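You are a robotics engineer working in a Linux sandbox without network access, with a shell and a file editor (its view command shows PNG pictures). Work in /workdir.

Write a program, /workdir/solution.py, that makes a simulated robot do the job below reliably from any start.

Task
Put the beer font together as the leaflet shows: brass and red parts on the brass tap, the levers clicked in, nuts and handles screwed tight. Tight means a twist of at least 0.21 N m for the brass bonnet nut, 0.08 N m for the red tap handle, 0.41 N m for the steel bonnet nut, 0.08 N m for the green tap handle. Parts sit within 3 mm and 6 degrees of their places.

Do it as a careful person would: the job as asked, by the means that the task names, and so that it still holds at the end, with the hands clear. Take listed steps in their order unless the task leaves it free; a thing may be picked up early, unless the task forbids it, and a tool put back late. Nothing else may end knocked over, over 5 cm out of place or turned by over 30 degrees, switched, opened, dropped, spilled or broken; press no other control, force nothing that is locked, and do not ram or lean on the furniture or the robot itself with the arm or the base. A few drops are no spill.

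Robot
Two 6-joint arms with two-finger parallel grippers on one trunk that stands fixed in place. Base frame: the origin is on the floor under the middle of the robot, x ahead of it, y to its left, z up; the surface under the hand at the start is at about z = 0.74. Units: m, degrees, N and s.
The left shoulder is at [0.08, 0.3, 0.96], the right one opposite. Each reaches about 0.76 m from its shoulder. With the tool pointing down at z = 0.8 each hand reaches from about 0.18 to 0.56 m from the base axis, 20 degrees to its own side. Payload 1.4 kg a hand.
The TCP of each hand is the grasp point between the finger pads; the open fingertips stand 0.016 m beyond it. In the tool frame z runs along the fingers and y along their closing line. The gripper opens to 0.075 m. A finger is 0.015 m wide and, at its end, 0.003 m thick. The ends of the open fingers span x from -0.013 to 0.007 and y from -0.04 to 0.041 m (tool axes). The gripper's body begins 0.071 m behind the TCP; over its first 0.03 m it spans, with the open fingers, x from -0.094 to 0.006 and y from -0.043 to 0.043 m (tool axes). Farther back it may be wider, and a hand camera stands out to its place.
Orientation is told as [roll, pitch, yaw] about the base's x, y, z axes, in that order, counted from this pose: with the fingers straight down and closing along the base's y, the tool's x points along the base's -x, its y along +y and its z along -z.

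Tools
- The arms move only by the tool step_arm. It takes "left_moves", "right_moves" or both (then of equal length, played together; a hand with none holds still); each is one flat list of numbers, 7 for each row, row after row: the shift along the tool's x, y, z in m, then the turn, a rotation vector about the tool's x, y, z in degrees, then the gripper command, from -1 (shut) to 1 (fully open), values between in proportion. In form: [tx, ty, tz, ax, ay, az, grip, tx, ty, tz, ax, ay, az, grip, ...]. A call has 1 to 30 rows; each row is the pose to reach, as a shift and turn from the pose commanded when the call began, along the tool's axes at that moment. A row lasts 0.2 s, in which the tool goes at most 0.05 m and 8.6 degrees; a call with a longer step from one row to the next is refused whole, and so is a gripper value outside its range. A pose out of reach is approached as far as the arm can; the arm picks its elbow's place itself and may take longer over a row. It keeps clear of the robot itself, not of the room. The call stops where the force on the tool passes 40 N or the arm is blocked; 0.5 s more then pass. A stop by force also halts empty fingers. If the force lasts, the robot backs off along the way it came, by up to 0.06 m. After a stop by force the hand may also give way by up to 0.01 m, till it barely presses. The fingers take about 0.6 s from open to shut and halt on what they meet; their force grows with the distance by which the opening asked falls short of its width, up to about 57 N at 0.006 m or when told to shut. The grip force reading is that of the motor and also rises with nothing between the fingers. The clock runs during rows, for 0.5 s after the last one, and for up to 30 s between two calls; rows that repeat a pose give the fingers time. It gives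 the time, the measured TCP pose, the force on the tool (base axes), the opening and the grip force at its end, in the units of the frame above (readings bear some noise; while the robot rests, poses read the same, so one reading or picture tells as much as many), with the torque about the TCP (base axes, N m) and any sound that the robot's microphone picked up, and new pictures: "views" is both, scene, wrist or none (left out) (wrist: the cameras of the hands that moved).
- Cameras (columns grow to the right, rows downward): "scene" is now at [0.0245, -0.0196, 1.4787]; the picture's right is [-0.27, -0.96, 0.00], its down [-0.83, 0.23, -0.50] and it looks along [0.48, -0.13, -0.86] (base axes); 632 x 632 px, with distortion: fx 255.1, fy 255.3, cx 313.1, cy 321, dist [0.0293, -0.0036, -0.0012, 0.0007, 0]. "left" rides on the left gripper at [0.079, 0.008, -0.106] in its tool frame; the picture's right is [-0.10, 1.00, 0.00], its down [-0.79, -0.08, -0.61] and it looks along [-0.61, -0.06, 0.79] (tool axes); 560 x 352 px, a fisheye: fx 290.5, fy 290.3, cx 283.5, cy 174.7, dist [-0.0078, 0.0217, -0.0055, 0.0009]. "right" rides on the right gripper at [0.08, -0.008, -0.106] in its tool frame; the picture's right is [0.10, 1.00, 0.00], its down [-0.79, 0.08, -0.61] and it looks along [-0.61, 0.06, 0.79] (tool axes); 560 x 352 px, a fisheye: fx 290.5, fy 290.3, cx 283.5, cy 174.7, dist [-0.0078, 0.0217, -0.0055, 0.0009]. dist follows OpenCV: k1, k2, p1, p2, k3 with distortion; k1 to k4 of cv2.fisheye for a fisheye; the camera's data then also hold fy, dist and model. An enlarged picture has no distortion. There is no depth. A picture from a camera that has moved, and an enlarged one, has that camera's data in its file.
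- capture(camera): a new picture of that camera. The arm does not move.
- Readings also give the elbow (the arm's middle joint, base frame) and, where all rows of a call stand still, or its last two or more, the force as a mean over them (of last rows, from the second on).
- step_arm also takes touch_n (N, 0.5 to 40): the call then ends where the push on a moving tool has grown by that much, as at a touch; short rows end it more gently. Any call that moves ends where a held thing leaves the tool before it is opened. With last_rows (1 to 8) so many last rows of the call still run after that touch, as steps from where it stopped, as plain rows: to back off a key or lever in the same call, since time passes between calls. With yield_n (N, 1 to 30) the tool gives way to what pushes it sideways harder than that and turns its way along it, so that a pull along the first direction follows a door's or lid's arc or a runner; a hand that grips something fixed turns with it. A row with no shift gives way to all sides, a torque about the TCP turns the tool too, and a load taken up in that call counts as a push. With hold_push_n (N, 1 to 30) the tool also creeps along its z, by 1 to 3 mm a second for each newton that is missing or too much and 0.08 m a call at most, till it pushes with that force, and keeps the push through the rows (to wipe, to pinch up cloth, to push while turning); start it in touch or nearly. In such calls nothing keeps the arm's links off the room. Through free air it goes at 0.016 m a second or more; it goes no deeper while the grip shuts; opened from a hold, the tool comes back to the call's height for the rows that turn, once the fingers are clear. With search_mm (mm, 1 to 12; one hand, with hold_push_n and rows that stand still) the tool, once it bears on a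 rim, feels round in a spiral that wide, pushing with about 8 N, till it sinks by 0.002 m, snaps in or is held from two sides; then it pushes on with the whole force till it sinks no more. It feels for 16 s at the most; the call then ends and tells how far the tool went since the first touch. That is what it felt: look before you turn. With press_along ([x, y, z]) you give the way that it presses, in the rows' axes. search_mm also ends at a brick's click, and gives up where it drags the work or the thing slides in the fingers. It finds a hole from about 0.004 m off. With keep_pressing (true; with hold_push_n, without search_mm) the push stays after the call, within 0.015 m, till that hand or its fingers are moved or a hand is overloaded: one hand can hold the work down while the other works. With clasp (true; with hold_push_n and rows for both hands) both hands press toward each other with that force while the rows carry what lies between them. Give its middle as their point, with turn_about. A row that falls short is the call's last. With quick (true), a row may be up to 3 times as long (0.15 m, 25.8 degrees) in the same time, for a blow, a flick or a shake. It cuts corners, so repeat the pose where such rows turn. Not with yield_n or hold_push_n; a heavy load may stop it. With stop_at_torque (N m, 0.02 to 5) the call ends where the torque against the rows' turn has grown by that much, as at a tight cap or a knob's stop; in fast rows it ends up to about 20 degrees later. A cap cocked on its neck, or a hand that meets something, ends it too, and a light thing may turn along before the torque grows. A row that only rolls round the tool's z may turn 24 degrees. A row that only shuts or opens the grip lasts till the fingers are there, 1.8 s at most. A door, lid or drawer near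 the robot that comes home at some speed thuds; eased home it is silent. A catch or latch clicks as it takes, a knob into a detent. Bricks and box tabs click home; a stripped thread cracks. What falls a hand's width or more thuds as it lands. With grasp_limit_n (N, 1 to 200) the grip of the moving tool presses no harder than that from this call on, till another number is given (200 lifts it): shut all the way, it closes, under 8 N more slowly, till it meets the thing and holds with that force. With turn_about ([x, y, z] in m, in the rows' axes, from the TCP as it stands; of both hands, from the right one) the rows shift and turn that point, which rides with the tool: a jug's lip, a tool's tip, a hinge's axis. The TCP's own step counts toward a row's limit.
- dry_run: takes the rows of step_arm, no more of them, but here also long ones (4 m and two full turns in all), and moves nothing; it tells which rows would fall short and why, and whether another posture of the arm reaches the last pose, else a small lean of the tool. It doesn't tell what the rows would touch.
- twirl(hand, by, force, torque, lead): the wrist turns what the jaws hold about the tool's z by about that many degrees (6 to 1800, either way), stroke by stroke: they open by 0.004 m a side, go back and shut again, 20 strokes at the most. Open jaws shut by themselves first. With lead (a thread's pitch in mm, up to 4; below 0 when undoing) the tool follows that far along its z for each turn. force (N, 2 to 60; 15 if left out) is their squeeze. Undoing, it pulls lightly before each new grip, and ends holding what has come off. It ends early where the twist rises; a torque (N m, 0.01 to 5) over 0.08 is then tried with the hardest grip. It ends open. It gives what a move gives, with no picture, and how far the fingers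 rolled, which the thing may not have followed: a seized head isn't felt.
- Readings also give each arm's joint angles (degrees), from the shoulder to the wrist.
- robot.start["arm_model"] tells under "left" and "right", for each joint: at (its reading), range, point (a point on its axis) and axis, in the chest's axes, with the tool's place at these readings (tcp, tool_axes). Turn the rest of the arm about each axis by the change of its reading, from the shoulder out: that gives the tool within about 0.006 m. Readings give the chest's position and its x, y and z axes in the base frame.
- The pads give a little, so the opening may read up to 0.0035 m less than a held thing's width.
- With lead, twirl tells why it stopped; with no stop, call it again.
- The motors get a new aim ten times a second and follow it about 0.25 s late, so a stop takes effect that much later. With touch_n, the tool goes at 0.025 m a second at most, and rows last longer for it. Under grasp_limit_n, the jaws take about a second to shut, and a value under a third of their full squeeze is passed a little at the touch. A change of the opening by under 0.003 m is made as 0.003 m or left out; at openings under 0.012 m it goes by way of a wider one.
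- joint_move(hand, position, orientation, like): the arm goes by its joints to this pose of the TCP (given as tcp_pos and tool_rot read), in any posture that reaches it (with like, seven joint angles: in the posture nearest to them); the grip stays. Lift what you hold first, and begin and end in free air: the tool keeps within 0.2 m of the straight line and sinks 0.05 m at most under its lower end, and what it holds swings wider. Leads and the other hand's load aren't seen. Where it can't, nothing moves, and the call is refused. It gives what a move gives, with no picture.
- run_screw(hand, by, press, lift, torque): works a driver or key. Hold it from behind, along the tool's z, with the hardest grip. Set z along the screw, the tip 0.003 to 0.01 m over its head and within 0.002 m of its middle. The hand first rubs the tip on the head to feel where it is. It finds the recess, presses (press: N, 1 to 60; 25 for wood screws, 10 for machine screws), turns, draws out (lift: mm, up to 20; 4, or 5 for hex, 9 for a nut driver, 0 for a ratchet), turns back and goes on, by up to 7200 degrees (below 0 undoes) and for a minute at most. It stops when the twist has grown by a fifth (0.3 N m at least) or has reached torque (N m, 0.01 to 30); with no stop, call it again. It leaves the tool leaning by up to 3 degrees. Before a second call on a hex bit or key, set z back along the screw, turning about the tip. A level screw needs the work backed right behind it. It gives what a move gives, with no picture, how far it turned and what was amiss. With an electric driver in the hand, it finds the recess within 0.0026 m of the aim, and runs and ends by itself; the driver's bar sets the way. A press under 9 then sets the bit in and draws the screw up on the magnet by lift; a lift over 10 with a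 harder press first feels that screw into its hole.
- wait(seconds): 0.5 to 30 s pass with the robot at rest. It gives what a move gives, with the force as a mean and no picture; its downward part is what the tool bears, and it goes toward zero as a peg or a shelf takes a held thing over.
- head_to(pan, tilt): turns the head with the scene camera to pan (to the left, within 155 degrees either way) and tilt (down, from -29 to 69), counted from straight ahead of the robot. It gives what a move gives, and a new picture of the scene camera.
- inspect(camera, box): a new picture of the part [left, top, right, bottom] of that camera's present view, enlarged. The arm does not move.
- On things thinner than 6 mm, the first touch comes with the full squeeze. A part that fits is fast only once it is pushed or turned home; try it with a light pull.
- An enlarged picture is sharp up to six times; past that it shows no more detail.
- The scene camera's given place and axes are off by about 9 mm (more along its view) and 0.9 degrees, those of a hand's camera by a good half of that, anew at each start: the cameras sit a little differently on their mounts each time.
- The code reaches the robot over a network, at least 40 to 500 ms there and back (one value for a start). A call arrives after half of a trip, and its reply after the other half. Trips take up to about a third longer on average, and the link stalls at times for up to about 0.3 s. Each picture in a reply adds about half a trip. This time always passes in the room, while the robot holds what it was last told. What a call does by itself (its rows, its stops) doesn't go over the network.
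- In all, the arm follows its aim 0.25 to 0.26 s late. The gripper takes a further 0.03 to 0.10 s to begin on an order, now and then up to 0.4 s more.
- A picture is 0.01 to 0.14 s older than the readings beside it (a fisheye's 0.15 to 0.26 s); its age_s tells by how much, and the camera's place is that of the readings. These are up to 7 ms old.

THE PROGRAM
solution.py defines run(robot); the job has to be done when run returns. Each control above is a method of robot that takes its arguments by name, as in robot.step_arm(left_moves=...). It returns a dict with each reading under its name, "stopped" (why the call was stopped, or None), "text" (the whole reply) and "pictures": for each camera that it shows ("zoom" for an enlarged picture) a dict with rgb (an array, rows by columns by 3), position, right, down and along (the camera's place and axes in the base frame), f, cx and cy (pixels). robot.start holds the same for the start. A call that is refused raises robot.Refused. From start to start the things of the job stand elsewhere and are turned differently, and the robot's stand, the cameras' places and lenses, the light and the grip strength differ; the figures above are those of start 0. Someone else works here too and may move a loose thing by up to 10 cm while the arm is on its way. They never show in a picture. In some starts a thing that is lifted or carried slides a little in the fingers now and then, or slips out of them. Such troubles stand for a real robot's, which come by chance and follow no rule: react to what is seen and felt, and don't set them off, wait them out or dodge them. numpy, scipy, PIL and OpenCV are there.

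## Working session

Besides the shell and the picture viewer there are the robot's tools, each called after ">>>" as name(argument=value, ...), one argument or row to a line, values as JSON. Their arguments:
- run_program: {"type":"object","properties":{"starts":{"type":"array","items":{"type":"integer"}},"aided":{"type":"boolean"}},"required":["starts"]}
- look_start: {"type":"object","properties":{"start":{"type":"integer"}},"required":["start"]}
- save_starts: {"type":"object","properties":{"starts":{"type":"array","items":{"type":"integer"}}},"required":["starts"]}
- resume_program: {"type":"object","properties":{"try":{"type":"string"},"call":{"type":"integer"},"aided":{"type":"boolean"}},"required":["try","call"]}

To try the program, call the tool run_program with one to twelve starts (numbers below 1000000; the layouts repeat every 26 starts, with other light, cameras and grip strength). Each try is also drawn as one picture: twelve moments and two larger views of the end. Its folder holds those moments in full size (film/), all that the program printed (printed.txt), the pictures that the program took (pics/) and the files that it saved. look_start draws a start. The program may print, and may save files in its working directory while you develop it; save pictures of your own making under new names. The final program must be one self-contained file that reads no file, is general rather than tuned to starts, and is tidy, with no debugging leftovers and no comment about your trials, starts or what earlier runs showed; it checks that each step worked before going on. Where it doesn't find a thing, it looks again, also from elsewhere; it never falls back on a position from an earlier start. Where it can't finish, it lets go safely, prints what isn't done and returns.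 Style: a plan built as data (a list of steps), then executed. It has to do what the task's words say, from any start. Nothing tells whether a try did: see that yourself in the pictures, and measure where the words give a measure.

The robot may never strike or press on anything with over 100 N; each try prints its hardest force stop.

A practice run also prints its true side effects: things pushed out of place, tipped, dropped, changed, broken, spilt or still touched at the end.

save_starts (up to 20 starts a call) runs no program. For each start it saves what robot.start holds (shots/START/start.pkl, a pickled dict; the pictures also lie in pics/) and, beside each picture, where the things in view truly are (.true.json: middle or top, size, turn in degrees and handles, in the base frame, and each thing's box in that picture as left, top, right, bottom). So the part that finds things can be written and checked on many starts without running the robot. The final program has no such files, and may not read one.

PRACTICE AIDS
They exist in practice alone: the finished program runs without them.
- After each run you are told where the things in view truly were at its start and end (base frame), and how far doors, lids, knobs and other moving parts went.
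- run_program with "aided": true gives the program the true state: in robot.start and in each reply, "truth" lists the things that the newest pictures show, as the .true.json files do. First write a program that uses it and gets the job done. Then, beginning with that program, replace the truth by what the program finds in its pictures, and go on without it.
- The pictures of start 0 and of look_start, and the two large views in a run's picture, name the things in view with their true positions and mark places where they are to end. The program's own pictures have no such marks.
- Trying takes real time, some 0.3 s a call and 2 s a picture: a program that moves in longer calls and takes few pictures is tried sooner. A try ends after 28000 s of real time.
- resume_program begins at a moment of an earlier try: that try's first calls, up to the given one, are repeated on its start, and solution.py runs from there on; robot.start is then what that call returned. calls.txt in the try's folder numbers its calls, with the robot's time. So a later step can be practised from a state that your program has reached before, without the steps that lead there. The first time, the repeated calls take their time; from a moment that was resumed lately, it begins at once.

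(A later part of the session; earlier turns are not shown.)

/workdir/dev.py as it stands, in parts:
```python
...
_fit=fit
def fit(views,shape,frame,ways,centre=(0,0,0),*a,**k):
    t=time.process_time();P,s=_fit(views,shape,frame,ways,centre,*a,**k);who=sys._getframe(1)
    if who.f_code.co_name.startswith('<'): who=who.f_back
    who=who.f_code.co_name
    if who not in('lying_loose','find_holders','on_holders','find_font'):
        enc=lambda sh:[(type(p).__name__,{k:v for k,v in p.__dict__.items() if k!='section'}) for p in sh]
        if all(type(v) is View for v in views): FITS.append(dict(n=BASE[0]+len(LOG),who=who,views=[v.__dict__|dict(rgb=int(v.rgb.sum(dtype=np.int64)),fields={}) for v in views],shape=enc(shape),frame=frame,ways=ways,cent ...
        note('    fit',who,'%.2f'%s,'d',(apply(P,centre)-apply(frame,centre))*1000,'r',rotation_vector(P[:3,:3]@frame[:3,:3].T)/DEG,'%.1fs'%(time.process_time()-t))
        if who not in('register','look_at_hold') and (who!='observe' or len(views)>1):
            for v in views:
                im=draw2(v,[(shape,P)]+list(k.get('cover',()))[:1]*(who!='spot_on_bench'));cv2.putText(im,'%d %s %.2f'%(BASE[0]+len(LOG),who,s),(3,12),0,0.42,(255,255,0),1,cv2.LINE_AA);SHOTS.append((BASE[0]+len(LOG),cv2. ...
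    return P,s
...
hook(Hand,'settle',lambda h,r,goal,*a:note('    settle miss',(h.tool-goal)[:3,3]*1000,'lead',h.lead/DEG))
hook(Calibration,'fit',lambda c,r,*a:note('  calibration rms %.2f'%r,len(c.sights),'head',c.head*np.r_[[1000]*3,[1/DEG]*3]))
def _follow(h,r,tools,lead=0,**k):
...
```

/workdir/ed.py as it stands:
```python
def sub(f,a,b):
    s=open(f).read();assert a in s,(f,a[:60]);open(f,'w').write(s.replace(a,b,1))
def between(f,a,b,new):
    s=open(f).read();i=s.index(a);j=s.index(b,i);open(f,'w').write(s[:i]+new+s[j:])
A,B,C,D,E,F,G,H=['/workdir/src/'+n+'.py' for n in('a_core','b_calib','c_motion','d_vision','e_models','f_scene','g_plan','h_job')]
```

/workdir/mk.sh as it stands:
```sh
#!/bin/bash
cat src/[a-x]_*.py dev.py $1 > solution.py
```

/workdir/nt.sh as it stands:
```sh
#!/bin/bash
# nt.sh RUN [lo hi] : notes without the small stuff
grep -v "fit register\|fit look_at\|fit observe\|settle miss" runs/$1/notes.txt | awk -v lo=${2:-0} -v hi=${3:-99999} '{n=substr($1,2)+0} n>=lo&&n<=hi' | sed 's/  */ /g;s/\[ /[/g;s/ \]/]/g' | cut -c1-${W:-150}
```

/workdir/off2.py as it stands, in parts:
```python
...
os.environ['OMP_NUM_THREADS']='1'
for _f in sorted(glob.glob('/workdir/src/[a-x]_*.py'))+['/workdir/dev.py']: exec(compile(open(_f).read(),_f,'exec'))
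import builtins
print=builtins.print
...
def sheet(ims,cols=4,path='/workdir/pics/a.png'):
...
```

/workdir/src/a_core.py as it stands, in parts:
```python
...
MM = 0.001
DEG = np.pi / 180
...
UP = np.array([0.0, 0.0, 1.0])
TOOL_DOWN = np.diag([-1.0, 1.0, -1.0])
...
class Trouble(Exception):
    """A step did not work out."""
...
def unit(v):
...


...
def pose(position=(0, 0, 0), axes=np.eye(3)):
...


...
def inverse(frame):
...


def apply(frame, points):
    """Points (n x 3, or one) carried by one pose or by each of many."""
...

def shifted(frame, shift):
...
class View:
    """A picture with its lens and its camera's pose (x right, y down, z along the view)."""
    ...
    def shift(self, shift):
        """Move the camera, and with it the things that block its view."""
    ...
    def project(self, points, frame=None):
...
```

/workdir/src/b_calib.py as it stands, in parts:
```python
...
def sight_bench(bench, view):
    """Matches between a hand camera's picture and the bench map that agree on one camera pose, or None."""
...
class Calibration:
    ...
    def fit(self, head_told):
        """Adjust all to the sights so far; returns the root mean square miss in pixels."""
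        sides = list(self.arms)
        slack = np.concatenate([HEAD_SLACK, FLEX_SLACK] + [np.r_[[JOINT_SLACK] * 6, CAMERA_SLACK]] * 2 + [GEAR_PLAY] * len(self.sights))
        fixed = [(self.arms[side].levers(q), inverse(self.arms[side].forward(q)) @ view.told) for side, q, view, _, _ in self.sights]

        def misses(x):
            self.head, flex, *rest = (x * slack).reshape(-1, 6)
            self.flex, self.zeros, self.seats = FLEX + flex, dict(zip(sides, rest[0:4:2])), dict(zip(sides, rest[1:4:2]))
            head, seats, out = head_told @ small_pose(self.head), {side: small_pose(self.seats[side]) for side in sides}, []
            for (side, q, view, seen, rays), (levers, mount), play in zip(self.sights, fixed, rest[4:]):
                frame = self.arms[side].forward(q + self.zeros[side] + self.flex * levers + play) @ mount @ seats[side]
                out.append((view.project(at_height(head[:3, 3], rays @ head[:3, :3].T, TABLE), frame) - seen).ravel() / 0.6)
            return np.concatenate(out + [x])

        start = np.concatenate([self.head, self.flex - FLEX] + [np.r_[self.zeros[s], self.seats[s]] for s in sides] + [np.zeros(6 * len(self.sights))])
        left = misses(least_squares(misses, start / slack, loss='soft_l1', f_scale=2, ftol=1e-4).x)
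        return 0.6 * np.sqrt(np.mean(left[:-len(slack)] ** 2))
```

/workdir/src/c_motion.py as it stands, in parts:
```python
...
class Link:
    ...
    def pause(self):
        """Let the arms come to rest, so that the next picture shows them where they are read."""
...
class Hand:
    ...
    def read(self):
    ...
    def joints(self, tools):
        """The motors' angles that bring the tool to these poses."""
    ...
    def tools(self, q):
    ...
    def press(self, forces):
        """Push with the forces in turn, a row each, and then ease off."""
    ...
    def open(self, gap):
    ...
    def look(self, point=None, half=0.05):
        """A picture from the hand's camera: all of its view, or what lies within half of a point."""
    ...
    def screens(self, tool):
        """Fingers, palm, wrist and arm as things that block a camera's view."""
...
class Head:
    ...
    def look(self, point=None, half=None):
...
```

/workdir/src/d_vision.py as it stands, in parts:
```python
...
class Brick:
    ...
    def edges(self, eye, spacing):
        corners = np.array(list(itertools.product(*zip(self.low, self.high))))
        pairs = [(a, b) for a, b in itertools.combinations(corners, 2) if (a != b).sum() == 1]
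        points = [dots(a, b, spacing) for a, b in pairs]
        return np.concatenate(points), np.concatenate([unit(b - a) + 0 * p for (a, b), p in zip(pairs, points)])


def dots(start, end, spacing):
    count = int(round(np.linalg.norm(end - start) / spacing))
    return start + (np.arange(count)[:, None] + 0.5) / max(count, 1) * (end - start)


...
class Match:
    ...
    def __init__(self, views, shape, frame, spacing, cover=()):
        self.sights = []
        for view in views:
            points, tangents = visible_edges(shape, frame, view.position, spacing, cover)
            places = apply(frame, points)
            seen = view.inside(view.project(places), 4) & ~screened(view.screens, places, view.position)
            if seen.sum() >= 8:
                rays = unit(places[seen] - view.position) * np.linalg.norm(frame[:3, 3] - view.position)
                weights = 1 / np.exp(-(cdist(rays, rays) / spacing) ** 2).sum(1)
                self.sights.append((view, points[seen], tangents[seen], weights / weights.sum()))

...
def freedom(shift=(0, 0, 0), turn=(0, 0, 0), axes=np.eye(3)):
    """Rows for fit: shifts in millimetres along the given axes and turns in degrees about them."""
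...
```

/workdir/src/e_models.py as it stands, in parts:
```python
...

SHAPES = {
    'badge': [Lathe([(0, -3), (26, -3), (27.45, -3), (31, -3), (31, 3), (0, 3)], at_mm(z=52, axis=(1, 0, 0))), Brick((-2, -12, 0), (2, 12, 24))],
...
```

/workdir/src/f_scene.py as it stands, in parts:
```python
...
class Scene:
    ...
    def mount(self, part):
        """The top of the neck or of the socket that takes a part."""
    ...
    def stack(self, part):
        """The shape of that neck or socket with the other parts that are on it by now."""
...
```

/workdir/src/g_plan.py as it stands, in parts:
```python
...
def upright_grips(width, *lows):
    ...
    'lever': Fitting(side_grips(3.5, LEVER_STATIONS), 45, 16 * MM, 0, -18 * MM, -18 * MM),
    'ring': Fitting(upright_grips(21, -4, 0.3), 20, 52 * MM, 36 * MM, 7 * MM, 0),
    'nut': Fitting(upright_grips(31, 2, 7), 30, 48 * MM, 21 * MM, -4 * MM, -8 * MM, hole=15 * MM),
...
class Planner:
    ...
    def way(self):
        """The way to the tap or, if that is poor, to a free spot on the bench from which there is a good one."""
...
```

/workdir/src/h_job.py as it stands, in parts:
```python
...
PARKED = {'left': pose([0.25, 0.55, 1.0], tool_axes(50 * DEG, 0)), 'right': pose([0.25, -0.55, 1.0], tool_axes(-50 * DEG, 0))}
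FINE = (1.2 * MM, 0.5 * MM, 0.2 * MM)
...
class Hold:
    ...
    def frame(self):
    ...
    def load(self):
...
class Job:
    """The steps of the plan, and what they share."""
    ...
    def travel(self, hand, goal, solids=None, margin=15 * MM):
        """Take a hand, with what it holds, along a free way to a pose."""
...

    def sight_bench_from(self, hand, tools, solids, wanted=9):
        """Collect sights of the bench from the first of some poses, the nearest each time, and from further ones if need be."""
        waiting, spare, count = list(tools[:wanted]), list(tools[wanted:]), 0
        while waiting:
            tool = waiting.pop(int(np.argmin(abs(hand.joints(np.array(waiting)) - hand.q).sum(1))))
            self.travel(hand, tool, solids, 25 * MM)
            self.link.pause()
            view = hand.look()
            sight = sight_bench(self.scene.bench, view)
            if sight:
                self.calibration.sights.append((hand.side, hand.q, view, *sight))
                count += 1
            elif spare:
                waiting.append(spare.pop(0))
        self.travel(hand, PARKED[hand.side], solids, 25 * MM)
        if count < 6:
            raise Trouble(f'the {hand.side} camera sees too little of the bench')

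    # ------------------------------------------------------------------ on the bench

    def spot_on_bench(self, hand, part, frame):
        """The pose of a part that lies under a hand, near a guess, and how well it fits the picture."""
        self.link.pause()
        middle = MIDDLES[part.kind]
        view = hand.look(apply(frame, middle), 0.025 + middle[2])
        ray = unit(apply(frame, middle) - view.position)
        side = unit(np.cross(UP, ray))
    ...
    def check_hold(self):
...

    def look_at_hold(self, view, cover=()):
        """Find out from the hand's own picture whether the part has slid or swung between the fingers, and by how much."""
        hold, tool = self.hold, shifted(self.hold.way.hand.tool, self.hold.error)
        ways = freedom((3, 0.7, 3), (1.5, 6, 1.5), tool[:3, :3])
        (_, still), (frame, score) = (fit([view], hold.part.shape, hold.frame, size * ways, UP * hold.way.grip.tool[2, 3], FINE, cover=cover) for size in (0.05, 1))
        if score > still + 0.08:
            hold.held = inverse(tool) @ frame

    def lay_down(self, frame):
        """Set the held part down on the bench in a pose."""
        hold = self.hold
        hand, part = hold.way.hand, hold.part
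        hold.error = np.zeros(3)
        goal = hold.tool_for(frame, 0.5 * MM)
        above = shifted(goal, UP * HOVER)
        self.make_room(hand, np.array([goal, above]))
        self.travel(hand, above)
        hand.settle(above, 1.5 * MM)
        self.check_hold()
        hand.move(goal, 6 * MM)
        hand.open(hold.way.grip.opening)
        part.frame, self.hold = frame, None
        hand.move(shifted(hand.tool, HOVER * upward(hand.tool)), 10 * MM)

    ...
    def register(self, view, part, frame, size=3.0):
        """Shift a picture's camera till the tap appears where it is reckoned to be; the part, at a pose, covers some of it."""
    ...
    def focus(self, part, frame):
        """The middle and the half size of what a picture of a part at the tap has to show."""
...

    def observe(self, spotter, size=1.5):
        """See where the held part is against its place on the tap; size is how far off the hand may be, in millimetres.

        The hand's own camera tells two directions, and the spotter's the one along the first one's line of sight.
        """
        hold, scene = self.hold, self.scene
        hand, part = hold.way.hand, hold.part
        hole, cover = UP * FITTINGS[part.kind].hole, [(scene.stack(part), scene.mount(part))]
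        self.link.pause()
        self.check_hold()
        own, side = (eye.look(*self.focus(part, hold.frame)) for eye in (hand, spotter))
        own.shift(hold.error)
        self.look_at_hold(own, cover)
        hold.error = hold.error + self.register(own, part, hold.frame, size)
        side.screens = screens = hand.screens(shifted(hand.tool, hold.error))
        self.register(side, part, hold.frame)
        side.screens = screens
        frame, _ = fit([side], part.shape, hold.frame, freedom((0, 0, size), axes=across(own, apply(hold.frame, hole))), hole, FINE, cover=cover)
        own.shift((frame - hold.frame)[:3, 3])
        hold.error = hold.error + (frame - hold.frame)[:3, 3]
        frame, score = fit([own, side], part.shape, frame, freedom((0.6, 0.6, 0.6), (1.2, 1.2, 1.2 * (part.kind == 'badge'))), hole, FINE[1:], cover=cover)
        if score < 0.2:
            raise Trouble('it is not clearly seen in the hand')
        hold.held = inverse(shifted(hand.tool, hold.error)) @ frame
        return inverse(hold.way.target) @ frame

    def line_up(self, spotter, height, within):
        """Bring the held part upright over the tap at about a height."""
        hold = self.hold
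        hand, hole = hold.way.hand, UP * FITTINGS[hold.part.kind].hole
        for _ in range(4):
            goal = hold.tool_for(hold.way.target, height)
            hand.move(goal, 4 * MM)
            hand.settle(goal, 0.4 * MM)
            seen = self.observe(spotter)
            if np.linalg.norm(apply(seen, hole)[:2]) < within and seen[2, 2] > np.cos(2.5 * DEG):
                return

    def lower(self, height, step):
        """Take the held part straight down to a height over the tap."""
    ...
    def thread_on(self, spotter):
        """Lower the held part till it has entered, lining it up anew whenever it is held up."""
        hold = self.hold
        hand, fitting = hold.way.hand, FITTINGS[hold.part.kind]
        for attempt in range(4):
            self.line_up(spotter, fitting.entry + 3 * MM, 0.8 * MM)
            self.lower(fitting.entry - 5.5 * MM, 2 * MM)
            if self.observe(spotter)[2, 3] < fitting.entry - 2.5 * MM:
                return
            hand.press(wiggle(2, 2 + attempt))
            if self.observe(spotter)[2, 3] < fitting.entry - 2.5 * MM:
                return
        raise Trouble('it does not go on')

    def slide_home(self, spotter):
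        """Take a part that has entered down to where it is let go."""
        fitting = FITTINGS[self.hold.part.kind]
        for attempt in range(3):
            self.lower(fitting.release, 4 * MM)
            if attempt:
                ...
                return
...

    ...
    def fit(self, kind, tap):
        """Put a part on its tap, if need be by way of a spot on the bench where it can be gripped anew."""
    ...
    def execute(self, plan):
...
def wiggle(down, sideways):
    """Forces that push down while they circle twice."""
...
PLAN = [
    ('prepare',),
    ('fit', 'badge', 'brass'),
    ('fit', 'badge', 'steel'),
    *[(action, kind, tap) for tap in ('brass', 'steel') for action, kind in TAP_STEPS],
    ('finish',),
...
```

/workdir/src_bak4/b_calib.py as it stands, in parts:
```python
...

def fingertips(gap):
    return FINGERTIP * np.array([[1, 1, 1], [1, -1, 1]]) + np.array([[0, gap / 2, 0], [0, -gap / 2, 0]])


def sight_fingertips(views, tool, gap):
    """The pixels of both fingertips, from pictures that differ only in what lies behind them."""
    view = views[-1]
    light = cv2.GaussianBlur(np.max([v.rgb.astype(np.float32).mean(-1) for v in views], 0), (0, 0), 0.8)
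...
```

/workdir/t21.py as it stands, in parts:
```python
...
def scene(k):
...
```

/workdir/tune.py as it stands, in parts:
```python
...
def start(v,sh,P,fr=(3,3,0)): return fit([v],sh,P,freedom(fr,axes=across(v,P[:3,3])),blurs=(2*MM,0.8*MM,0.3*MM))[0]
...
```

```bash
cd /workdir && cat > /tmp/e.py <<'E'
exec(open('/workdir/ed.py').read())
between(D,"        pairs = [(a, b) for a, b in itertools.combinations","def dots(",'''        return strokes([(a, b) for a, b in itertools.combinations(corners, 2) if (a != b).sum() == 1], spacing)


class Wire:
    """A line through some corners in millimetres. It hides nothing."""

    def __init__(self, corners):
        self.corners = np.multiply(corners, MM)

    def contains(self, points):
        return np.zeros(len(points), bool)

    def edges(self, eye, spacing):
        return strokes(list(zip(self.corners, self.corners[1:])), spacing)


def strokes(pairs, spacing):
    """Points and tangents along straight lines between pairs of ends."""
    points = [dots(a, b, spacing) for a, b in pairs]
    return np.concatenate(points), np.concatenate([unit(b - a) + 0 * p for (a, b), p in zip(pairs, points)])


''')
sub(E,"SHAPES = {",'''def fingertips(gap):
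    """The outline of both fingertips as a hand's own camera sees it, in the tool's frame."""
    corners = np.array([(-17.2, 0, 2.2), (-4.7, 0, 16.3), (4.6, 0, 16.1), (6.2, 1.2, 15), (6.6, 2.4, 13.9), (7, 4.55, 0.1), (7, 6.4, -10.4)])
    return [Wire((corners + [0, gap / MM / 2, 0]) * [1, way, 1]) for way in (1, -1)]


SHAPES = {''')
sub(B,"        self.sights = []\n","        self.sights, self.tips = [], {}\n")
sub(B,'''        """Adjust all to the sights so far; returns''','''        """Adjust all to the sights of the bench and to where each camera sees the tool's point; returns''')
sub(B,"            return np.concatenate(out + [x])","""            out += [(apply(mount @ seats[side], seen)) / (0.1 * MM) for side, (mount, seen) in self.tips.items()]
            return np.concatenate(out + [x])""")
sub(B,"(apply(mount @ seats[side], seen)) / (0.1 * MM)","apply(mount @ seats[side], seen) / (0.1 * MM)")
between(H,"    def sight_bench_from(","    # ------------------------------------------------------------------ on the bench",'''    def sight_bench_from(self, hand, tools, solids, wanted=9):
        """Collect sights of the bench from the first of some poses, the nearest each time, and from further ones if need be.

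        The fingertips are in all of these pictures, and show how the camera sits on the hand.
        """
        waiting, spare, views = list(tools[:wanted]), list(tools[wanted:]), []
        while waiting:
            tool = waiting.pop(int(np.argmin(abs(hand.joints(np.array(waiting)) - hand.q).sum(1))))
            self.travel(hand, tool, solids, 25 * MM)
            self.link.pause()
            view = hand.look()
            sight = sight_bench(self.scene.bench, view)
            if sight:
                self.calibration.sights.append((hand.side, hand.q, view, *sight))
                view.frame, view.screens = hand.mount, []
                views.append(view)
            elif spare:
                waiting.append(spare.pop(0))
        self.travel(hand, PARKED[hand.side], solids, 25 * MM)
        if len(views) < 6:
            raise Trouble(f'the {hand.side} camera sees too little of the bench')
        tips, _ = fit(views, fingertips(hand.gap), np.eye(4), freedom((4, 4, 5), axes=hand.mount[:3, :3]), blurs=(2.5 * MM, 1 * MM, 0.3 * MM), pull=0.001)
        self.calibration.tips[hand.side] = hand.mount, (inverse(hand.mount) @ tips)[:3, 3]

''')
sub(G,"upright_grips(21, -4, 0.3), 20, 52 * MM, 36 * MM, 7 * MM, 0)","upright_grips(21, -5, -1), 25, 52 * MM, 36 * MM, 9 * MM, 0)")
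E
python3 /tmp/e.py; cat > t37.py <<'E'
exec(open('off2.py').read())
ims=[];o=[]
for k in range(16):
    S=pickle.load(open(f'shots/{k}/start.pkl','rb'))
    for side in('left','right'):
        v=View(S['pictures'][side]);read=pose(S[side+'_tcp_pos'],Rotation.from_euler('xyz',S[side+'_tool_rot'],degrees=True).as_matrix()@TOOL_DOWN)
        v.frame=inverse(read)@v.told;g=S[side+'_finger_gap'];sh=fingertips(g)
        P,s=_fit([v],sh,np.eye(4),freedom((4,4,5),axes=v.frame[:3,:3]),blurs=(2.5*MM,MM,.3*MM),pull=0.001);o.append(np.r_[v.frame[:3,:3].T@P[:3,3]*1000,s*10])
        for w in(0,1):
            c=v.project(apply(P,sh[w].corners[1]));M=np.array([[5,0,125-5*c[0]],[0,5,110-5*c[1]]],float)
            im=cv2.warpAffine((255*(v.rgb/255)**0.5).astype(np.uint8),M,(250,250),flags=cv2.INTER_CUBIC)
            cv2.polylines(im,[(np.c_[v.project(apply(P,sh[w].corners)),np.ones(7)]@M.T).round().astype(int)],False,(255,255,0),1);ims.append(im[::-1,::-1])
o=np.array(o);print(o[:2],o.mean(0),o.std(0),o[:,3].min());sheet(ims[:12],6)
E
python3 t37.py
```

```text
[[ 0.2  0.8  5.1  8.7]
 [-4.   1.7  1.   5.8]] [-1.  -0.3  0.1  7.2] [3.1 3.4 5.3 1.2] 4.6145601457825025
```

View /workdir/pics/a.png

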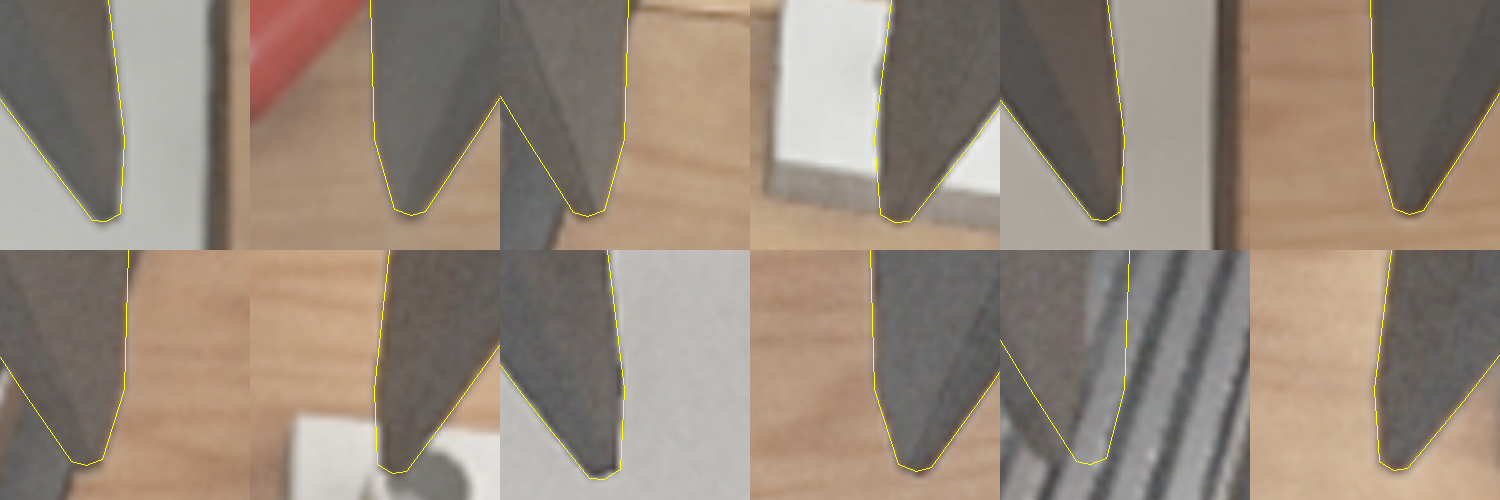

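```bash
cd /workdir && cat > /tmp/e.py <<'E'
exec(open('/workdir/ed.py').read())
between(H,"    def look_at_hold(","    def lay_down(","")
between(H,"    def observe(","    def line_up(",'''    def observe(self, spotter, size=1.5):
        """See where the held part is against its place on the tap; size is how far off the hand may be, in millimetres.

        The hand's own camera tells two directions, and the spotter's the one along the first one's line of sight.
        Between the flat pads the part can only slide or swing, which is believed if it fits clearly better.
        """
        hold, scene = self.hold, self.scene
        hand, part = hold.way.hand, hold.part
        self.link.pause()
        self.check_hold()
        own, side = (eye.look(*self.focus(part, hold.frame)) for eye in (hand, spotter))
        own.shift(hold.error)
        hold.error = hold.error + self.register(own, part, hold.frame, size)
        side.screens = screens = hand.screens(shifted(hand.tool, hold.error))
        self.register(side, part, hold.frame)
        side.screens = screens
        pinch, closing = UP * apply(hold.way.grip.tool, [0, 0, 9 * MM])[2], hand.tool[:3, 1]
        ray = unit(np.cross(closing, np.cross(apply(hold.frame, pinch) - own.position, closing)))
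        axes = np.c_[np.cross(closing, ray), closing, ray]

        def refit(frame, shift, turn, blurs):
            ways = freedom(shift, turn, axes)
            return fit([own, side], part.shape, frame, ways, pinch, blurs, cover=[(scene.stack(part), scene.mount(part))])

        still, slipped = refit(hold.frame, (0.4, 0, size), (0.5, 0.5, 0.5), FINE), refit(hold.frame, (2.5, 0, 3), (1.5, 6, 1.5), (2 * MM, *FINE))
        frame, _ = slipped if slipped[1] > still[1] + 0.05 else still
        deeper = ray * (ray @ (apply(frame, pinch) - apply(hold.frame, pinch)))
        own.shift(deeper)
        hold.error = hold.error + deeper
        frame, score = refit(frame, (0.3, 0, 0.3), (0.7, 1, 0.7), FINE[1:])
        if score < 0.2:
            raise Trouble('it is not clearly seen in the hand')
        hold.held = inverse(shifted(hand.tool, hold.error)) @ frame
        return inverse(hold.way.target) @ frame

''')
between(H,"        for attempt in range(4):\n            self.line_up","    def slide_home(",'''        for attempt in range(5):
            self.line_up(spotter, fitting.entry + 3 * MM, 0.8 * MM)
            self.lower(fitting.entry - 5 * MM, 2 * MM)
            seen = self.observe(spotter)
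            if seen[2, 3] > fitting.entry - 2.5 * MM and np.linalg.norm(apply(seen, UP * fitting.hole)[:2]) < 2.5 * MM:
                hand.press(wiggle(2, 2 + attempt / 2))
                seen = self.observe(spotter)
            if seen[2, 3] < fitting.entry - 2.5 * MM:
                return
        raise Trouble('it does not go on')

''')
V='/workdir/dev.py'
sub(V,"if who not in('register','look_at_hold') and (who!='observe' or len(views)>1):","if who not in('register','sight_bench_from') and (who!='refit' or len(a[0])==2):")
sub(V,"len(c.sights),'head',c.head*np.r_[[1000]*3,[1/DEG]*3]","len(c.sights),'head',c.head*np.r_[[1000]*3,[1/DEG]*3],*[c.seats[s]*np.r_[[1000]*3,[1/DEG]*3] for s in PARKED]")
sub('/workdir/nt.sh','fit observe','fit refit')
E
python3 /tmp/e.py; cat > e13.py <<'E'
def main(robot):
    global ATTEMPTS
    ATTEMPTS=1;Job.recover=lambda s:None
    Job(robot).execute(PLAN[:10])
E
./mk.sh e13.py
```

```text
(no output)
```

>>> run_program(
  starts=[0,7],
  aided=true,
)

```text
start 0: the program ran to its end; ended at 1139 s after 753 calls; force stops 0; side effects: none; picture: runs/033_start0/film.png
truly, at the start (base frame, m): white bearing ring middle [0.328, 0.184, 0.767], turned 79.0 degrees; brass collar middle [0.313, 0.025, 0.745], turned 40.0 degrees; red beer badge middle [0.432, 0.171, 0.797], turned -86.0 degrees; white bearing ring middle [0.42, -0.368, 0.767], turned 93.0 degrees; steel collar middle [0.272, -0.469, 0.745], turned -36.0 degrees; green beer badge middle [0.509, -0.449, 0.797], turned -93.0 degrees; brass tap lever middle [0.538, 0.062, 0.746], turned 10.0 degrees; brass bonnet nut middle [0.346, 0.3, 0.749], turned -43.0 degrees; red tap handle middle [0.535, 0.22, 0.752], turned 13.0 degrees; steel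 tap lever middle [0.326, -0.475, 0.746], turned -112.0 degrees; steel bonnet nut middle [0.305, -0.027, 0.749], turned -13.0 degrees; green tap handle middle [0.355, -0.199, 0.752], turned -176.0 degrees; steel parts holder middle [0.42, -0.373, 0.757], turned -87.0 degrees; red badge holder middle [0.43, 0.2, 0.755], turned -86.0 degrees; brass parts holder middle [0.327, 0.179, 0.757], turned -101.0 degrees; green badge holder middle [0.511, -0.419, 0.755], turned -93.0 degrees
truly, at the end (base frame, m): brass collar middle [0.478, -0.028, 0.991], turned 129.0 degrees; red beer badge middle [0.562, -0.028, 1.017], turned -91.0 degrees; white bearing ring middle [0.42, -0.368, 0.767], turned 93.0 degrees; steel collar middle [0.272, -0.469, 0.745], turned -36.0 degrees; green beer badge middle [0.562, -0.152, 1.017], turned -90.0 degrees; brass tap lever middle [0.478, -0.028, 0.985], turned 94.0 degrees; brass bonnet nut middle [0.478, -0.028, 0.977], turned 7.0 degrees; red tap handle middle [0.478, -0.028, 1.044], turned 144.0 degrees; steel tap lever middle [0.326, -0.475, 0.746], turned -112.0 degrees; steel bonnet nut middle [0.305, -0.027, 0.749], turned -13.0 degrees; green tap handle middle [0.355, -0.199, 0.752], turned -176.0 degrees; brush strip middle [0.294, -0.712, 0.826], turned -90.0 degrees; brush strip middle [0.294, -0.764, 0.826], turned -90.0 degrees; brush strip holder middle [0.3, -0.79, 0.757], turned -90.0 degrees; steel parts holder middle [0.42, -0.373, 0.757], turned -87.0 degrees; grey pot ring middle [0.125, -0.8, 0.757], turned 90.0 degrees
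[753] The beer font is put together.

start 7: the program ran to its end; ended at 207 s after 126 calls; force stops 0; side effects: bf brass badge is still touched; picture: runs/033_start7/film.png
truly, at the start (base frame, m): white bearing ring middle [0.422, 0.198, 0.767], turned 93.0 degrees; brass collar middle [0.635, 0.204, 0.745], turned 107.0 degrees; red beer badge middle [0.53, 0.178, 0.797], turned -95.0 degrees; white bearing ring middle [0.431, -0.314, 0.767], turned 106.0 degrees; steel collar middle [0.589, -0.285, 0.745], turned 131.0 degrees; green beer badge middle [0.614, -0.48, 0.797], turned -87.0 degrees; brass tap lever middle [0.433, 0.077, 0.746], turned 123.0 degrees; brass bonnet nut middle [0.399, -0.105, 0.749], turned 16.0 degrees; red tap handle middle [0.56, 0.386, 0.752], turned 87.0 degrees; steel tap lever middle [0.492, -0.455, 0.746], turned 19.0 degrees; steel bonnet nut middle [0.512, 0.09, 0.749], turned 108.0 degrees; green tap handle middle [0.452, -0.135, 0.764], turned -36.0 degrees; steel parts holder middle [0.433, -0.319, 0.757], turned -74.0 degrees; brass parts holder middle [0.422, 0.193, 0.757], turned -87.0 degrees; red badge holder middle [0.533, 0.208, 0.755], turned -95.0 degrees; green badge holder middle [0.613, -0.45, 0.755], turned -87.0 degrees
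truly, at the end (base frame, m): white bearing ring middle [0.422, 0.198, 0.767], turned 93.0 degrees; brass collar middle [0.635, 0.204, 0.745], turned 107.0 degrees; red beer badge middle [0.659, -0.027, 1.038], turned -90.0 degrees; white bearing ring middle [0.431, -0.314, 0.767], turned 106.0 degrees; steel collar middle [0.589, -0.285, 0.745], turned 131.0 degrees; brass tap lever middle [0.433, 0.077, 0.746], turned 123.0 degrees; brass bonnet nut middle [0.399, -0.105, 0.749], turned 16.0 degrees; red tap handle middle [0.56, 0.386, 0.752], turned 87.0 degrees; steel bonnet nut middle [0.512, 0.09, 0.749], turned 108.0 degrees; green tap handle middle [0.452, -0.135, 0.764], turned -36.0 degrees; red badge holder middle [0.532, 0.207, 0.755], turned -95.0 degrees; brass parts holder middle [0.422, 0.193, 0.757], turned -87.0 degrees
[126] fit the red badge: a pose is out of reach
[126] Not done: fit the red badge; fit the green badge; fit the brass lever; fit the brass tap's ring; fit the brass nut; screw the brass nut; fit the brass collar; fit t
```

```bash
cd /workdir; W=135 ./nt.sh 033_start0 | grep -v "spot_on_bench 0.[0-3]\|fit height" | sed 's/ gap [0-9.]* true/ true/;s/yaw [-0-9.]* //' | awk '!/turn/ || NR%1==0' | head -150
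```

```text
[2] STEP 0 prepare clock 1.6 cpu 0
[50] fit sight_bench_from 0.77 d [-3.8 -0.2 3.6] r [0. 0. 0.] 0.7s
[78] fit sight_bench_from 0.70 d [-2.3 -3.7 -0.3] r [0. 0. 0.] 0.8s
[78] calibration rms 0.25 18 head [-4.8 -1.7 -5. -0.4 -0.3 -0.8] [-0.7 -0.5 -5.2 0.1 0.2 -0.5] [4.4 -3. -0.9 -0.6 -0.2 -0.]
[92] survey font [486.4 -83.4 740.3] 4 bbad [5 5 0] sbad [14 7 0] blev [6 7 0] slev [15 6 0] brin [4 4 0] srin [13 6 0] bnut [3 4 -1] s
[92] STEP 1 fit the red badge clock 111.2 cpu 54
[92] way red badge right tap m 1.16 w 61 at [437.2 176.2 797.5] take head 5 lean 62 side -0 leave head 1 lean 60 side 0
[98] fit spot_on_bench 0.65 d [-0.2 3.2 0.2] r [0.1 -0.9 1.8] 0.3s
[101] squeeze 30 gap 60.7 F [-0.9 -1.1 -0.2] head 7 lean 63 side -1
[105] spotter head -70 lean 90 side 0
[108] seen [-7.4 0.7 18.4] tilt [5.1 -0.8] err [-0.8 1.6 0.5] F [1.8 1.2 0.8] true [0.557, -0.027, 1.052] tilt 4
[117] seen [0.7 -1.9 3.] tilt [-0.4 0.3] err [-0.2 1.1 1.4] F [1.2 0.9 -0.7] true [0.561, -0.03, 1.037] tilt 1
[122] seen [-0.3 0.9 2.5] tilt [0.3 -0.2] err [-0.5 1.7 1.] F [-0.4 -0.6 -0.8] true [0.561, -0.027, 1.036] tilt 1
[129] seen [0.6 -1.2 1.6] tilt [-1. -0.2] err [0.1 0.4 1.3] F [0.5 0.6 0.] true [0.561, -0.029, 1.035] tilt 1
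[136] seen [0.8 0.1 2.6] tilt [-0. -0.1] err [0.2 0.4 1.2] F [1. 0.3 -0.1] true [0.561, -0.028, 1.036] tilt 0
[140] seen [-0. -0.3 -4.] tilt [0.8 0.1] err [0.1 0.1 1.4] F [0.5 0. 0.7] true [0.562, -0.028, 1.03] tilt 1
[144] seen [0.1 -0.3 -16.7] tilt [0.3 0.1] err [0.1 -0.1 1.] F [1.3 1.1 1.6] true [0.561, -0.028, 1.017] tilt 1
[149] on tap -17.7 (-16.5) score 0.66 true [0.562, -0.028, 1.017] tilt 0
[149] STEP 2 fit the green badge clock 217.8 cpu 64
[149] way green badge right tap m 1.20 w 61 at [522.7 -441.5 797.5] take head -1 lean 50 side -0 leave head 1 lean 50 side 0
[154] fit spot_on_bench 0.48 d [-1.1 1.2 -0.6] r [-0. -3.5 -4.3] 0.3s
[158] squeeze 30 gap 60.7 F [-0.1 0.5 0.1] head -5 lean 53 side 0
[162] spotter head -70 lean 77 side -0
[165] seen [-0.3 -4.1 20.3] tilt [4.9 4.2] err [5. -0.2 1.1] F [0.9 0.2 0.8] true [0.564, -0.153, 1.054] tilt 5
[176] seen [-1.7 -0.1 -1.5] tilt [0.5 0.3] err [4.8 1.1 -0.2] F [1.9 0.8 0.8] true [0.56, -0.152, 1.033] tilt 1
[183] seen [1.1 -0.6 5.8] tilt [-0.4 -0.3] err [4.9 -0.7 0.3] F [-1.2 -0.7 -0.4] true [0.562, -0.153, 1.04] tilt 2
[190] seen [-0.5 -0. 1.2] tilt [0.2 0.4] err [4.9 0.1 -0.2] F [2.1 0.9 0.6] true [0.561, -0.152, 1.036] tilt 1
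[194] seen [-0.5 -0.1 -3.8] tilt [-0.1 0.3] err [4.8 0.3 -0.1] F [1.6 0.3 1.2] true [0.56, -0.152, 1.031] tilt 2
[198] seen [-0.1 -0.3 -15.] tilt [-0.3 0.7] err [4.9 0. 0.6] F [2.4 0.3 0.] true [0.561, -0.152, 1.019] tilt 2
[203] on tap -17.7 (-16.5) score 0.66 true [0.562, -0.152, 1.017] tilt 0
[203] STEP 3 fit the brass lever clock 276.1 cpu 73
[203] way brass lever left REGRASP m 0.77 w 8 at [543.9 69. 746.] take head -66 lean 40 side 0 leave head -132 lean 38 side 0
[210] fit spot_on_bench 0.42 d [-0.4 -2.7 0.9] r [2. 0.9 2.4] 0.1s
[214] squeeze 45 gap 7.4 F [-0.5 0.8 0.3] head -63 lean 38 side -0
[221] way brass lever left tap m 1.16 w 8 at [307.6 -90.2 746.4] take head -132 lean 4 side 0 leave head -70 lean 90 side 0
[225] fit spot_on_bench 0.68 d [0.5 2.4 -0.1] r [-1. 0.9 0.4] 0.1s
[229] squeeze 45 gap 7.7 F [-1.3 1.3 5.9] head -131 lean 3 side -0
[233] spotter head 20 lean 77 side -0
[236] seen [-0.8 3.4 15.4] tilt [0.3 -0.2] err [-0.5 3. -2.2] F [0.9 -0.3 0.7] true [0.477, -0.025, 1.019] tilt 0
[245] seen [-1.5 -0.9 2.4] tilt [-0.5 -0.1] err [-1.9 2.2 -1.4] F [0. 0.8 -0.8] true [0.476, -0.029, 1.005] tilt 0
[252] seen [-1. -0.3 2.7] tilt [0.2 -0.3] err [-2.6 1.6 -1.7] F [1.7 -0.8 -2.4] true [0.477, -0.029, 1.006] tilt 0
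[259] seen [0.6 0.3 3.4] tilt [-0. 0.3] err [-2.5 1.8 -1.3] F [0.1 0.3 -0.2] true [0.478, -0.028, 1.006] tilt 0
[263] seen [0.4 -0.2 -3.7] tilt [0.1 0.2] err [-1.9 1.4 -0.4] F [-0.1 -0.5 -0.8] true [0.478, -0.027, 0.999] tilt 0
[266] !! step_arm heard: snap
[271] on tap -18.0 (-18.0) score 0.63 true [0.478, -0.028, 0.985] tilt 0
[271] STEP 4 fit the brass tap's ring clock 367.0 cpu 81
[271] way brass tap's ring left tap m 0.68 w 21 at [331.7 187.8 767.5] take head -110 lean 40 side 0 leave head -20 lean 40 side 0
[275] fit spot_on_bench 0.50 d [-0.5 -1.9 0.7] r [0. 0. 0.] 0.2s
[277] squeeze 25 gap 20.6 F [0.9 -0.1 1.] head -110 lean 40 side 0
[282] spotter head 60 lean 90 side 1
[285] seen [-0.1 -1.8 52.] tilt [0.4 -1.3] err [-0.2 -0.7 -0.2] F [-1.8 1. -0.3] true [0.477, -0.03, 1.03] tilt 0
[296] seen [1.4 -1.6 42.5] tilt [-0.5 0.5] err [-0.8 -1.4 -0.2] F [-0.9 1.1 -0.4] true [0.479, -0.029, 1.021] tilt 2
[303] seen [0.1 1.3 41.2] tilt [-0.6 -0.6] err [-0.2 -0.4 -0.3] F [-1. 0.4 -0.4] true [0.478, -0.027, 1.019] tilt 1
[310] seen [-1.4 -0.9 36.6] tilt [0.3 -0.2] err [-0.9 -1.8 -0.8] F [1.4 -0.6 0.] true [0.476, -0.029, 1.015] tilt 1
[317] seen [0.5 -1.6 42.] tilt [0.2 0.7] err [-1.6 -2.6 -0.6] F [-1.1 0.5 0.5] true [0.478, -0.029, 1.021] tilt 2
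[321] seen [-0.4 -0.2 27.2] tilt [0.8 0.6] err [-1.5 -2.4 -1.2] F [1.3 -1.6 0.5] true [0.477, -0.028, 1.006] tilt 1
[325] seen [-0.5 -0.2 9.5] tilt [0.5 1.2] err [-1.5 -2.1 -1.1] F [1.6 -1.5 -0.4] true [0.478, -0.028, 0.988] tilt 1
[330] on tap -0.2 (0.0) score 0.57 true [0.478, -0.028, 0.978] tilt 0
[330] STEP 5 fit the brass nut clock 432.7 cpu 87
[330] way brass nut left tap m 1.12 w 31 at [348.6 304.1 748.1] take head -80 lean 40 side 0 leave head -10 lean 40 side 0
[334] fit spot_on_bench 0.70 d [0.1 -2.3 0.8] r [0. 0. 0.] 0.2s
[338] squeeze 30 gap 31.2 F [0.3 0.9 0.8] head -80 lean 40 side 0
[341] spotter head 60 lean 90 side 1
[344] seen [-3.1 -1.9 44.5] tilt [0.9 -0.3] err [-2.7 -2.9 -1.4] F [0.6 -1.4 0.5] true [0.475, -0.03, 1.03] tilt 1
[355] seen [0.2 2. 22.1] tilt [0.3 -0.1] err [-1.6 -1. -1.] F [1.1 -1.3 0.6] true [0.478, -0.026, 1.007] tilt 0
[362] seen [1.3 -0.2 26.7] tilt [-0.8 -0.5] err [-0.9 -0.6 -0.7] F [-0.5 -1. -0.2] true [0.479, -0.028, 1.012] tilt 1
[369] seen [-0.6 -1.8 26.2] tilt [0.1 1.] err [-1.9 -1.4 -0.7] F [-0.8 1.1 -0.8] true [0.477, -0.03, 1.011] tilt 1
[376] seen [0.3 0.9 23.2] tilt [-0.1 -0.3] err [-1.6 -1. -0.9] F [0.8 -0.9 -1.] true [0.478, -0.027, 1.008] tilt 1
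[380] seen [-0.1 0.8 15.6] tilt [0. -0.3] err [-1.6 -0.9 -1.3] F [1.8 -1.4 -0.6] true [0.478, -0.027, 1.001] tilt 0
[384] seen [2.5 -0.7 -3.9] tilt [0.1 0.2] err [0.3 -1.7 -1.5] F [1.2 -2.2 0.6] true [0.478, -0.028, 0.981] tilt 0
[389] on tap -3.4 (-4.0) score 0.55 true [0.478, -0.028, 0.981] tilt 0
[389] STEP 6 screw the brass nut clock 491.7 cpu 95
[403] squeeze 18 gap 31.4 F [-0.5 -0.1 0.1] head 25 lean 62 side 0
[404] turn head -85 lean 62 side -0 F [-1.8 -0.4 0.8] Mz 0.07 miss [0.8 -0.4 0.] 
[408] squeeze 18 gap 31.0 F [0.9 1.5 -1.] head 25 lean 62 side 0
[409] turn head -85 lean 62 side -0 F [-0.4 -3.7 0.1] Mz 0.02 miss [1.3 -0.6 -1.9] 
[413] squeeze 18 gap 31.4 F [0.1 0. 1.5] head 25 lean 62 side 0
[414] turn head -84 lean 61 side 0 F [-0.9 0.4 -0.4] Mz 0.06 miss [2.3 2.6 -4.4] 
[418] squeeze 18 gap 31.4 F [0.4 -1.7 2.3] head 25 lean 62 side -0
[419] turn head -84 lean 61 side -0 F [-1.7 0.9 -0.6] Mz 0.04 miss [1.9 2.4 -3.] 
[423] squeeze 18 gap 30.7 F [0.7 -0.8 -0.5] head 25 lean 62 side 0
[424] turn head -84 lean 61 side 0 F [-1.3 1.1 -0.7] Mz 0.06 miss [2.5 2.7 -4.7] 
[428] squeeze 18 gap 31.7 F [0.9 2.6 -0.3] head 25 lean 61 side -0
[429] turn head -83 lean 61 side 0 F [0.3 -2.1 0.2] Mz 0.06 miss [3.1 4.3 -6.8] 
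[433] squeeze 18 gap 31.2 F [2.1 -2.1 0.2] head 25 lean 62 side 0
[434] turn head -83 lean 60 side -0 F [-0.8 -1. -0.9] Mz 0.00 miss [2.9 4. -6.9] 
[438] squeeze 18 gap 31.4 F [-0.4 2.1 0.3] head 25 lean 62 side 0
[439] turn head -84 lean 61 side 0 F [-1.3 1.7 -0.4] Mz -0.01 miss [2.7 3.1 -4.9] 
[443] squeeze 18 gap 31.4 F [-1.1 2. 0.9] head 25 lean 62 side 0
[444] turn head -83 lean 61 side -0 F [0. 0.1 0.5] Mz 0.05 miss [3.1 3.4 -5.2] 
[448] squeeze 18 gap 31.0 F [-0.7 2.4 0.2] head 25 lean 62 side 0
[449] !! step_arm stopped in row 22 (left hand): the torque grew by the amount asked; the commanded pose is now the measured one
[450] turn head -81 lean 61 side 0 F [0.4 -1. -0.6] Mz -0.01 miss [3. 2.6 -6.5] stopped in row 22 (left hand): the torque grew by 
[453] squeeze 28 gap 31.2 F [-1.8 1.7 -0.5] head 25 lean 62 side 0
[454] turn head 23 lean 63 side -0 F [0.8 -2.6 1.] Mz 0.09 miss [1.8 1.7 -0.3] 
[455] turn head 20 lean 63 side -0 F [0. -2.4 0.2] Mz 0.11 miss [2.1 2. -0.4] 
[456] turn head 17 lean 63 side -0 F [0.4 -1.9 0.5] Mz 0.11 miss [2.2 1.9 -0.6] 
[457] turn head 14 lean 63 side -0 F [0.1 -1.7 0.3] Mz 0.11 miss [2.1 1.7 -0.7] 
[458] turn head 11 lean 63 side -0 F [0.4 -2.3 0.2] Mz 0.10 miss [1.4 1. -0.6] 
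[459] turn head 8 lean 63 side -0 F [1.3 -2.2 0.6] Mz 0.15 miss [2.6 1.2 -0.6] 
[460] turn head 5 lean 63 side -0 F [3.4 -2.3 -0.6] Mz 0.16 miss [2.8 0.6 -0.7] 
[461] turn head 2 lean 63 side -1 F [3.7 -1.6 -0.2] Mz 0.22 miss [2.6 0.4 -0.6] 
[462] turn head -0 lean 63 side -1 F [2.8 -3.4 0.2] Mz 0.24 miss [3.2 1.2 -0.8] 
[463] turn head -3 lean 63 side -1 F [1.9 -1.1 -0.9] Mz 0.20 miss [2.7 0.7 -1.] 
[464] turn head -6 lean 62 side -1 F [1.8 -1.7 0.3] Mz 0.22 miss [2.4 1.2 -1.4] 
[465] turn head -9 lean 62 side -1 F [1.9 -1.8 -0.2] Mz 0.21 miss [2.7 2.1 -1.7] 
[466] turn head -12 lean 62 side -1 F [1.9 -1.1 0.1] Mz 0.25 miss [1.9 2.3 -1.8] 
[470] squeeze 18 gap 31.2 F [0.1 1.9 -0.1] head 25 lean 62 side 0
[471] !! step_arm stopped in row 2 (left hand): the torque grew by the amount asked; the commanded pose is now the measured one
[472] turn head 24 lean 62 side 0 F [0.7 -0.2 -0.8] Mz 0.09 miss [-0.2 -2.1 -4.8] stopped in row 2 (left hand): the torque grew by t
[475] squeeze 28 gap 31.0 F [-0.9 1.4 -0.2] head 25 lean 62 side -0
[476] turn head 23 lean 63 side -1 F [0.3 -1.5 1.1] Mz 0.15 miss [1.5 1.9 -1.5] 
[477] turn head 20 lean 63 side -1 F [-0.5 -1.9 0.9] Mz 0.22 miss [1.3 2.1 -1.7] 
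[478] turn head 17 lean 63 side -1 F [1. -1.8 0.3] Mz 0.16 miss [0.9 1.9 -1.8] 
[479] turn head 15 lean 63 side -1 F [1. -2.3 0.2] Mz 0.19 miss [1.1 1.7 -1.9] 
[480] turn head 11 lean 63 side -0 F [3. -3.1 0.3] Mz 0.28 miss [1.2 1.2 -1.8] 
[481] turn head 8 lean 63 side -1 F [1.6 -2.9 0.4] Mz 0.21 miss [1.8 1.2 -2.1] 
[482] turn head 5 lean 63 side -0 F [2.8 -2.5 0.2] Mz 0.13 miss [2. 0.9 -1.9] 
[483] turn head 2 lean 63 side -0 F [4.5 -4.1 0.4] Mz 0.18 miss [2.8 0.6 -2.2] 
[484] turn head -1 lean 62 side -0 F [5.8 -3. -0.1] Mz 0.24 miss [3.5 0.5 -2.] 
[485] turn head -4 lean 62 side -1 F [2.9 -1.8 0.1] Mz 0.24 miss [3.4 0.4 -2.1] 
[486] turn head -6 lean 63 side -1 F [3. -0.7 -0.5] Mz 0.31 miss [3.1 0.6 -2.1] 
[487] turn head -9 lean 63 side -1 F [0.8 -2. 0.7] Mz 0.35 miss [3. 1.1 -2.3] 
[488] turn head -12 lean 63 side -1 F [2.5 -1.4 0.3] Mz 0.27 miss [2.5 1.5 -2.6] 
[492] squeeze 18 gap 31.0 F [1.5 -0.6 0.2] head 25 lean 62 side 0
[493] !! step_arm stopped in row 2 (left hand): the torque grew by the amount asked; the commanded pose is now the measured one
[494] turn head 24 lean 62 side 0 F [-0.3 -0.6 1.6] Mz 0.06 miss [-1.1 -2.2 -5.7] stopped in row 2 (left hand): the torque grew by t
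[497] squeeze 28 gap 30.7 F [-1. 2. 0.3] head 25 lean 62 side -0
[498] turn head 23 lean 63 side -1 F [0.5 -0.6 0.] Mz 0.17 miss [2.3 1.6 -0.1] 
[499] turn head 20 lean 63 side -1 F [1.7 -1.2 -0.6] Mz 0.23 miss [2.8 1.4 -0.4] 
[500] turn head 18 lean 63 side -1 F [2.1 -3. 0.] Mz 0.24 miss [2.9 1. -0.5] 
[501] turn head 14 lean 63 side -1 F [4.5 -2.7 -0.2] Mz 0.20 miss [3.5 1. -0.4] 
[502] turn head 11 lean 63 side -2 F [6. -1.3 -0.8] Mz 0.17 miss [3.9 0.9 -0.5] 
[503] turn head 8 lean 63 side -1 F [3.3 -2.5 -0.3] Mz 0.12 miss [3.6 0.8 -0.9] 
[504] turn head 5 lean 63 side -1 F [3.3 -2.1 -0.2] Mz 0.12 miss [2.9 0.6 -1.3] 
[505] turn head 2 lean 63 side -1 F [4.6 -2.6 -0.1] Mz 0.17 miss [2.6 0.8 -1.4] 
[506] turn head -1 lean 62 side -1 F [4.2 -3.9 0.3] Mz 0.20 miss [3.1 0.4 -1.3] 
[507] turn head -4 lean 63 side -1 F [5.7 -1.1 -0.3] Mz -0.01 miss [3.6 0.1 -1.4] 
[508] turn head -6 lean 63 side -1 F [3.2 -3. 0.] Mz 0.24 miss [3.4 0.2 -1.6] 
[509] turn head -9 lean 63 side -1 F [4. -2.1 0.7] Mz 0.25 miss [3. 0.2 -1.7] 
[510] turn head -12 lean 63 side -1 F [4.8 -2.7 0.1] Mz 0.32 miss [2.9 0.1 -1.7] 
[514] squeeze 18 gap 30.7 F [0.8 -0.4 -0.5] head 25 lean 62 side -0
[515] !! step_arm stopped in row 2 (left hand): the torque grew by the amount asked; the commanded pose is now the measured one
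[516] turn head 24 lean 62 side 0 F [-0.5 0.5 -0.3] Mz 0.01 miss [-1.3 -2.7 -3.6] stopped in row 2 (left hand): the torque grew by t
[519] squeeze 28 gap 30.7 F [-0.8 1.6 -0.3] head 25 lean 62 side 0
[520] turn head 23 lean 63 side -1 F [2. -3.8 1.5] Mz 0.26 miss [2. 1.9 -0.5] 
[521] turn head 21 lean 63 side -1 F [1.6 -2. -0.7] Mz 0.24 miss [2.4 1.6 -0.7] 
[522] turn head 17 lean 63 side -1 F [1.3 -0.4 0.3] Mz 0.28 miss [2.6 0.7 -0.7] 
[523] turn head 15 lean 63 side -1 F [1.3 -1.6 0.6] Mz 0.22 miss [3.2 0.8 -0.7] 
[524] turn head 12 lean 63 side -1 F [5. -2.5 0.4] Mz 0.28 miss [3.8 0.7 -0.8] 
```

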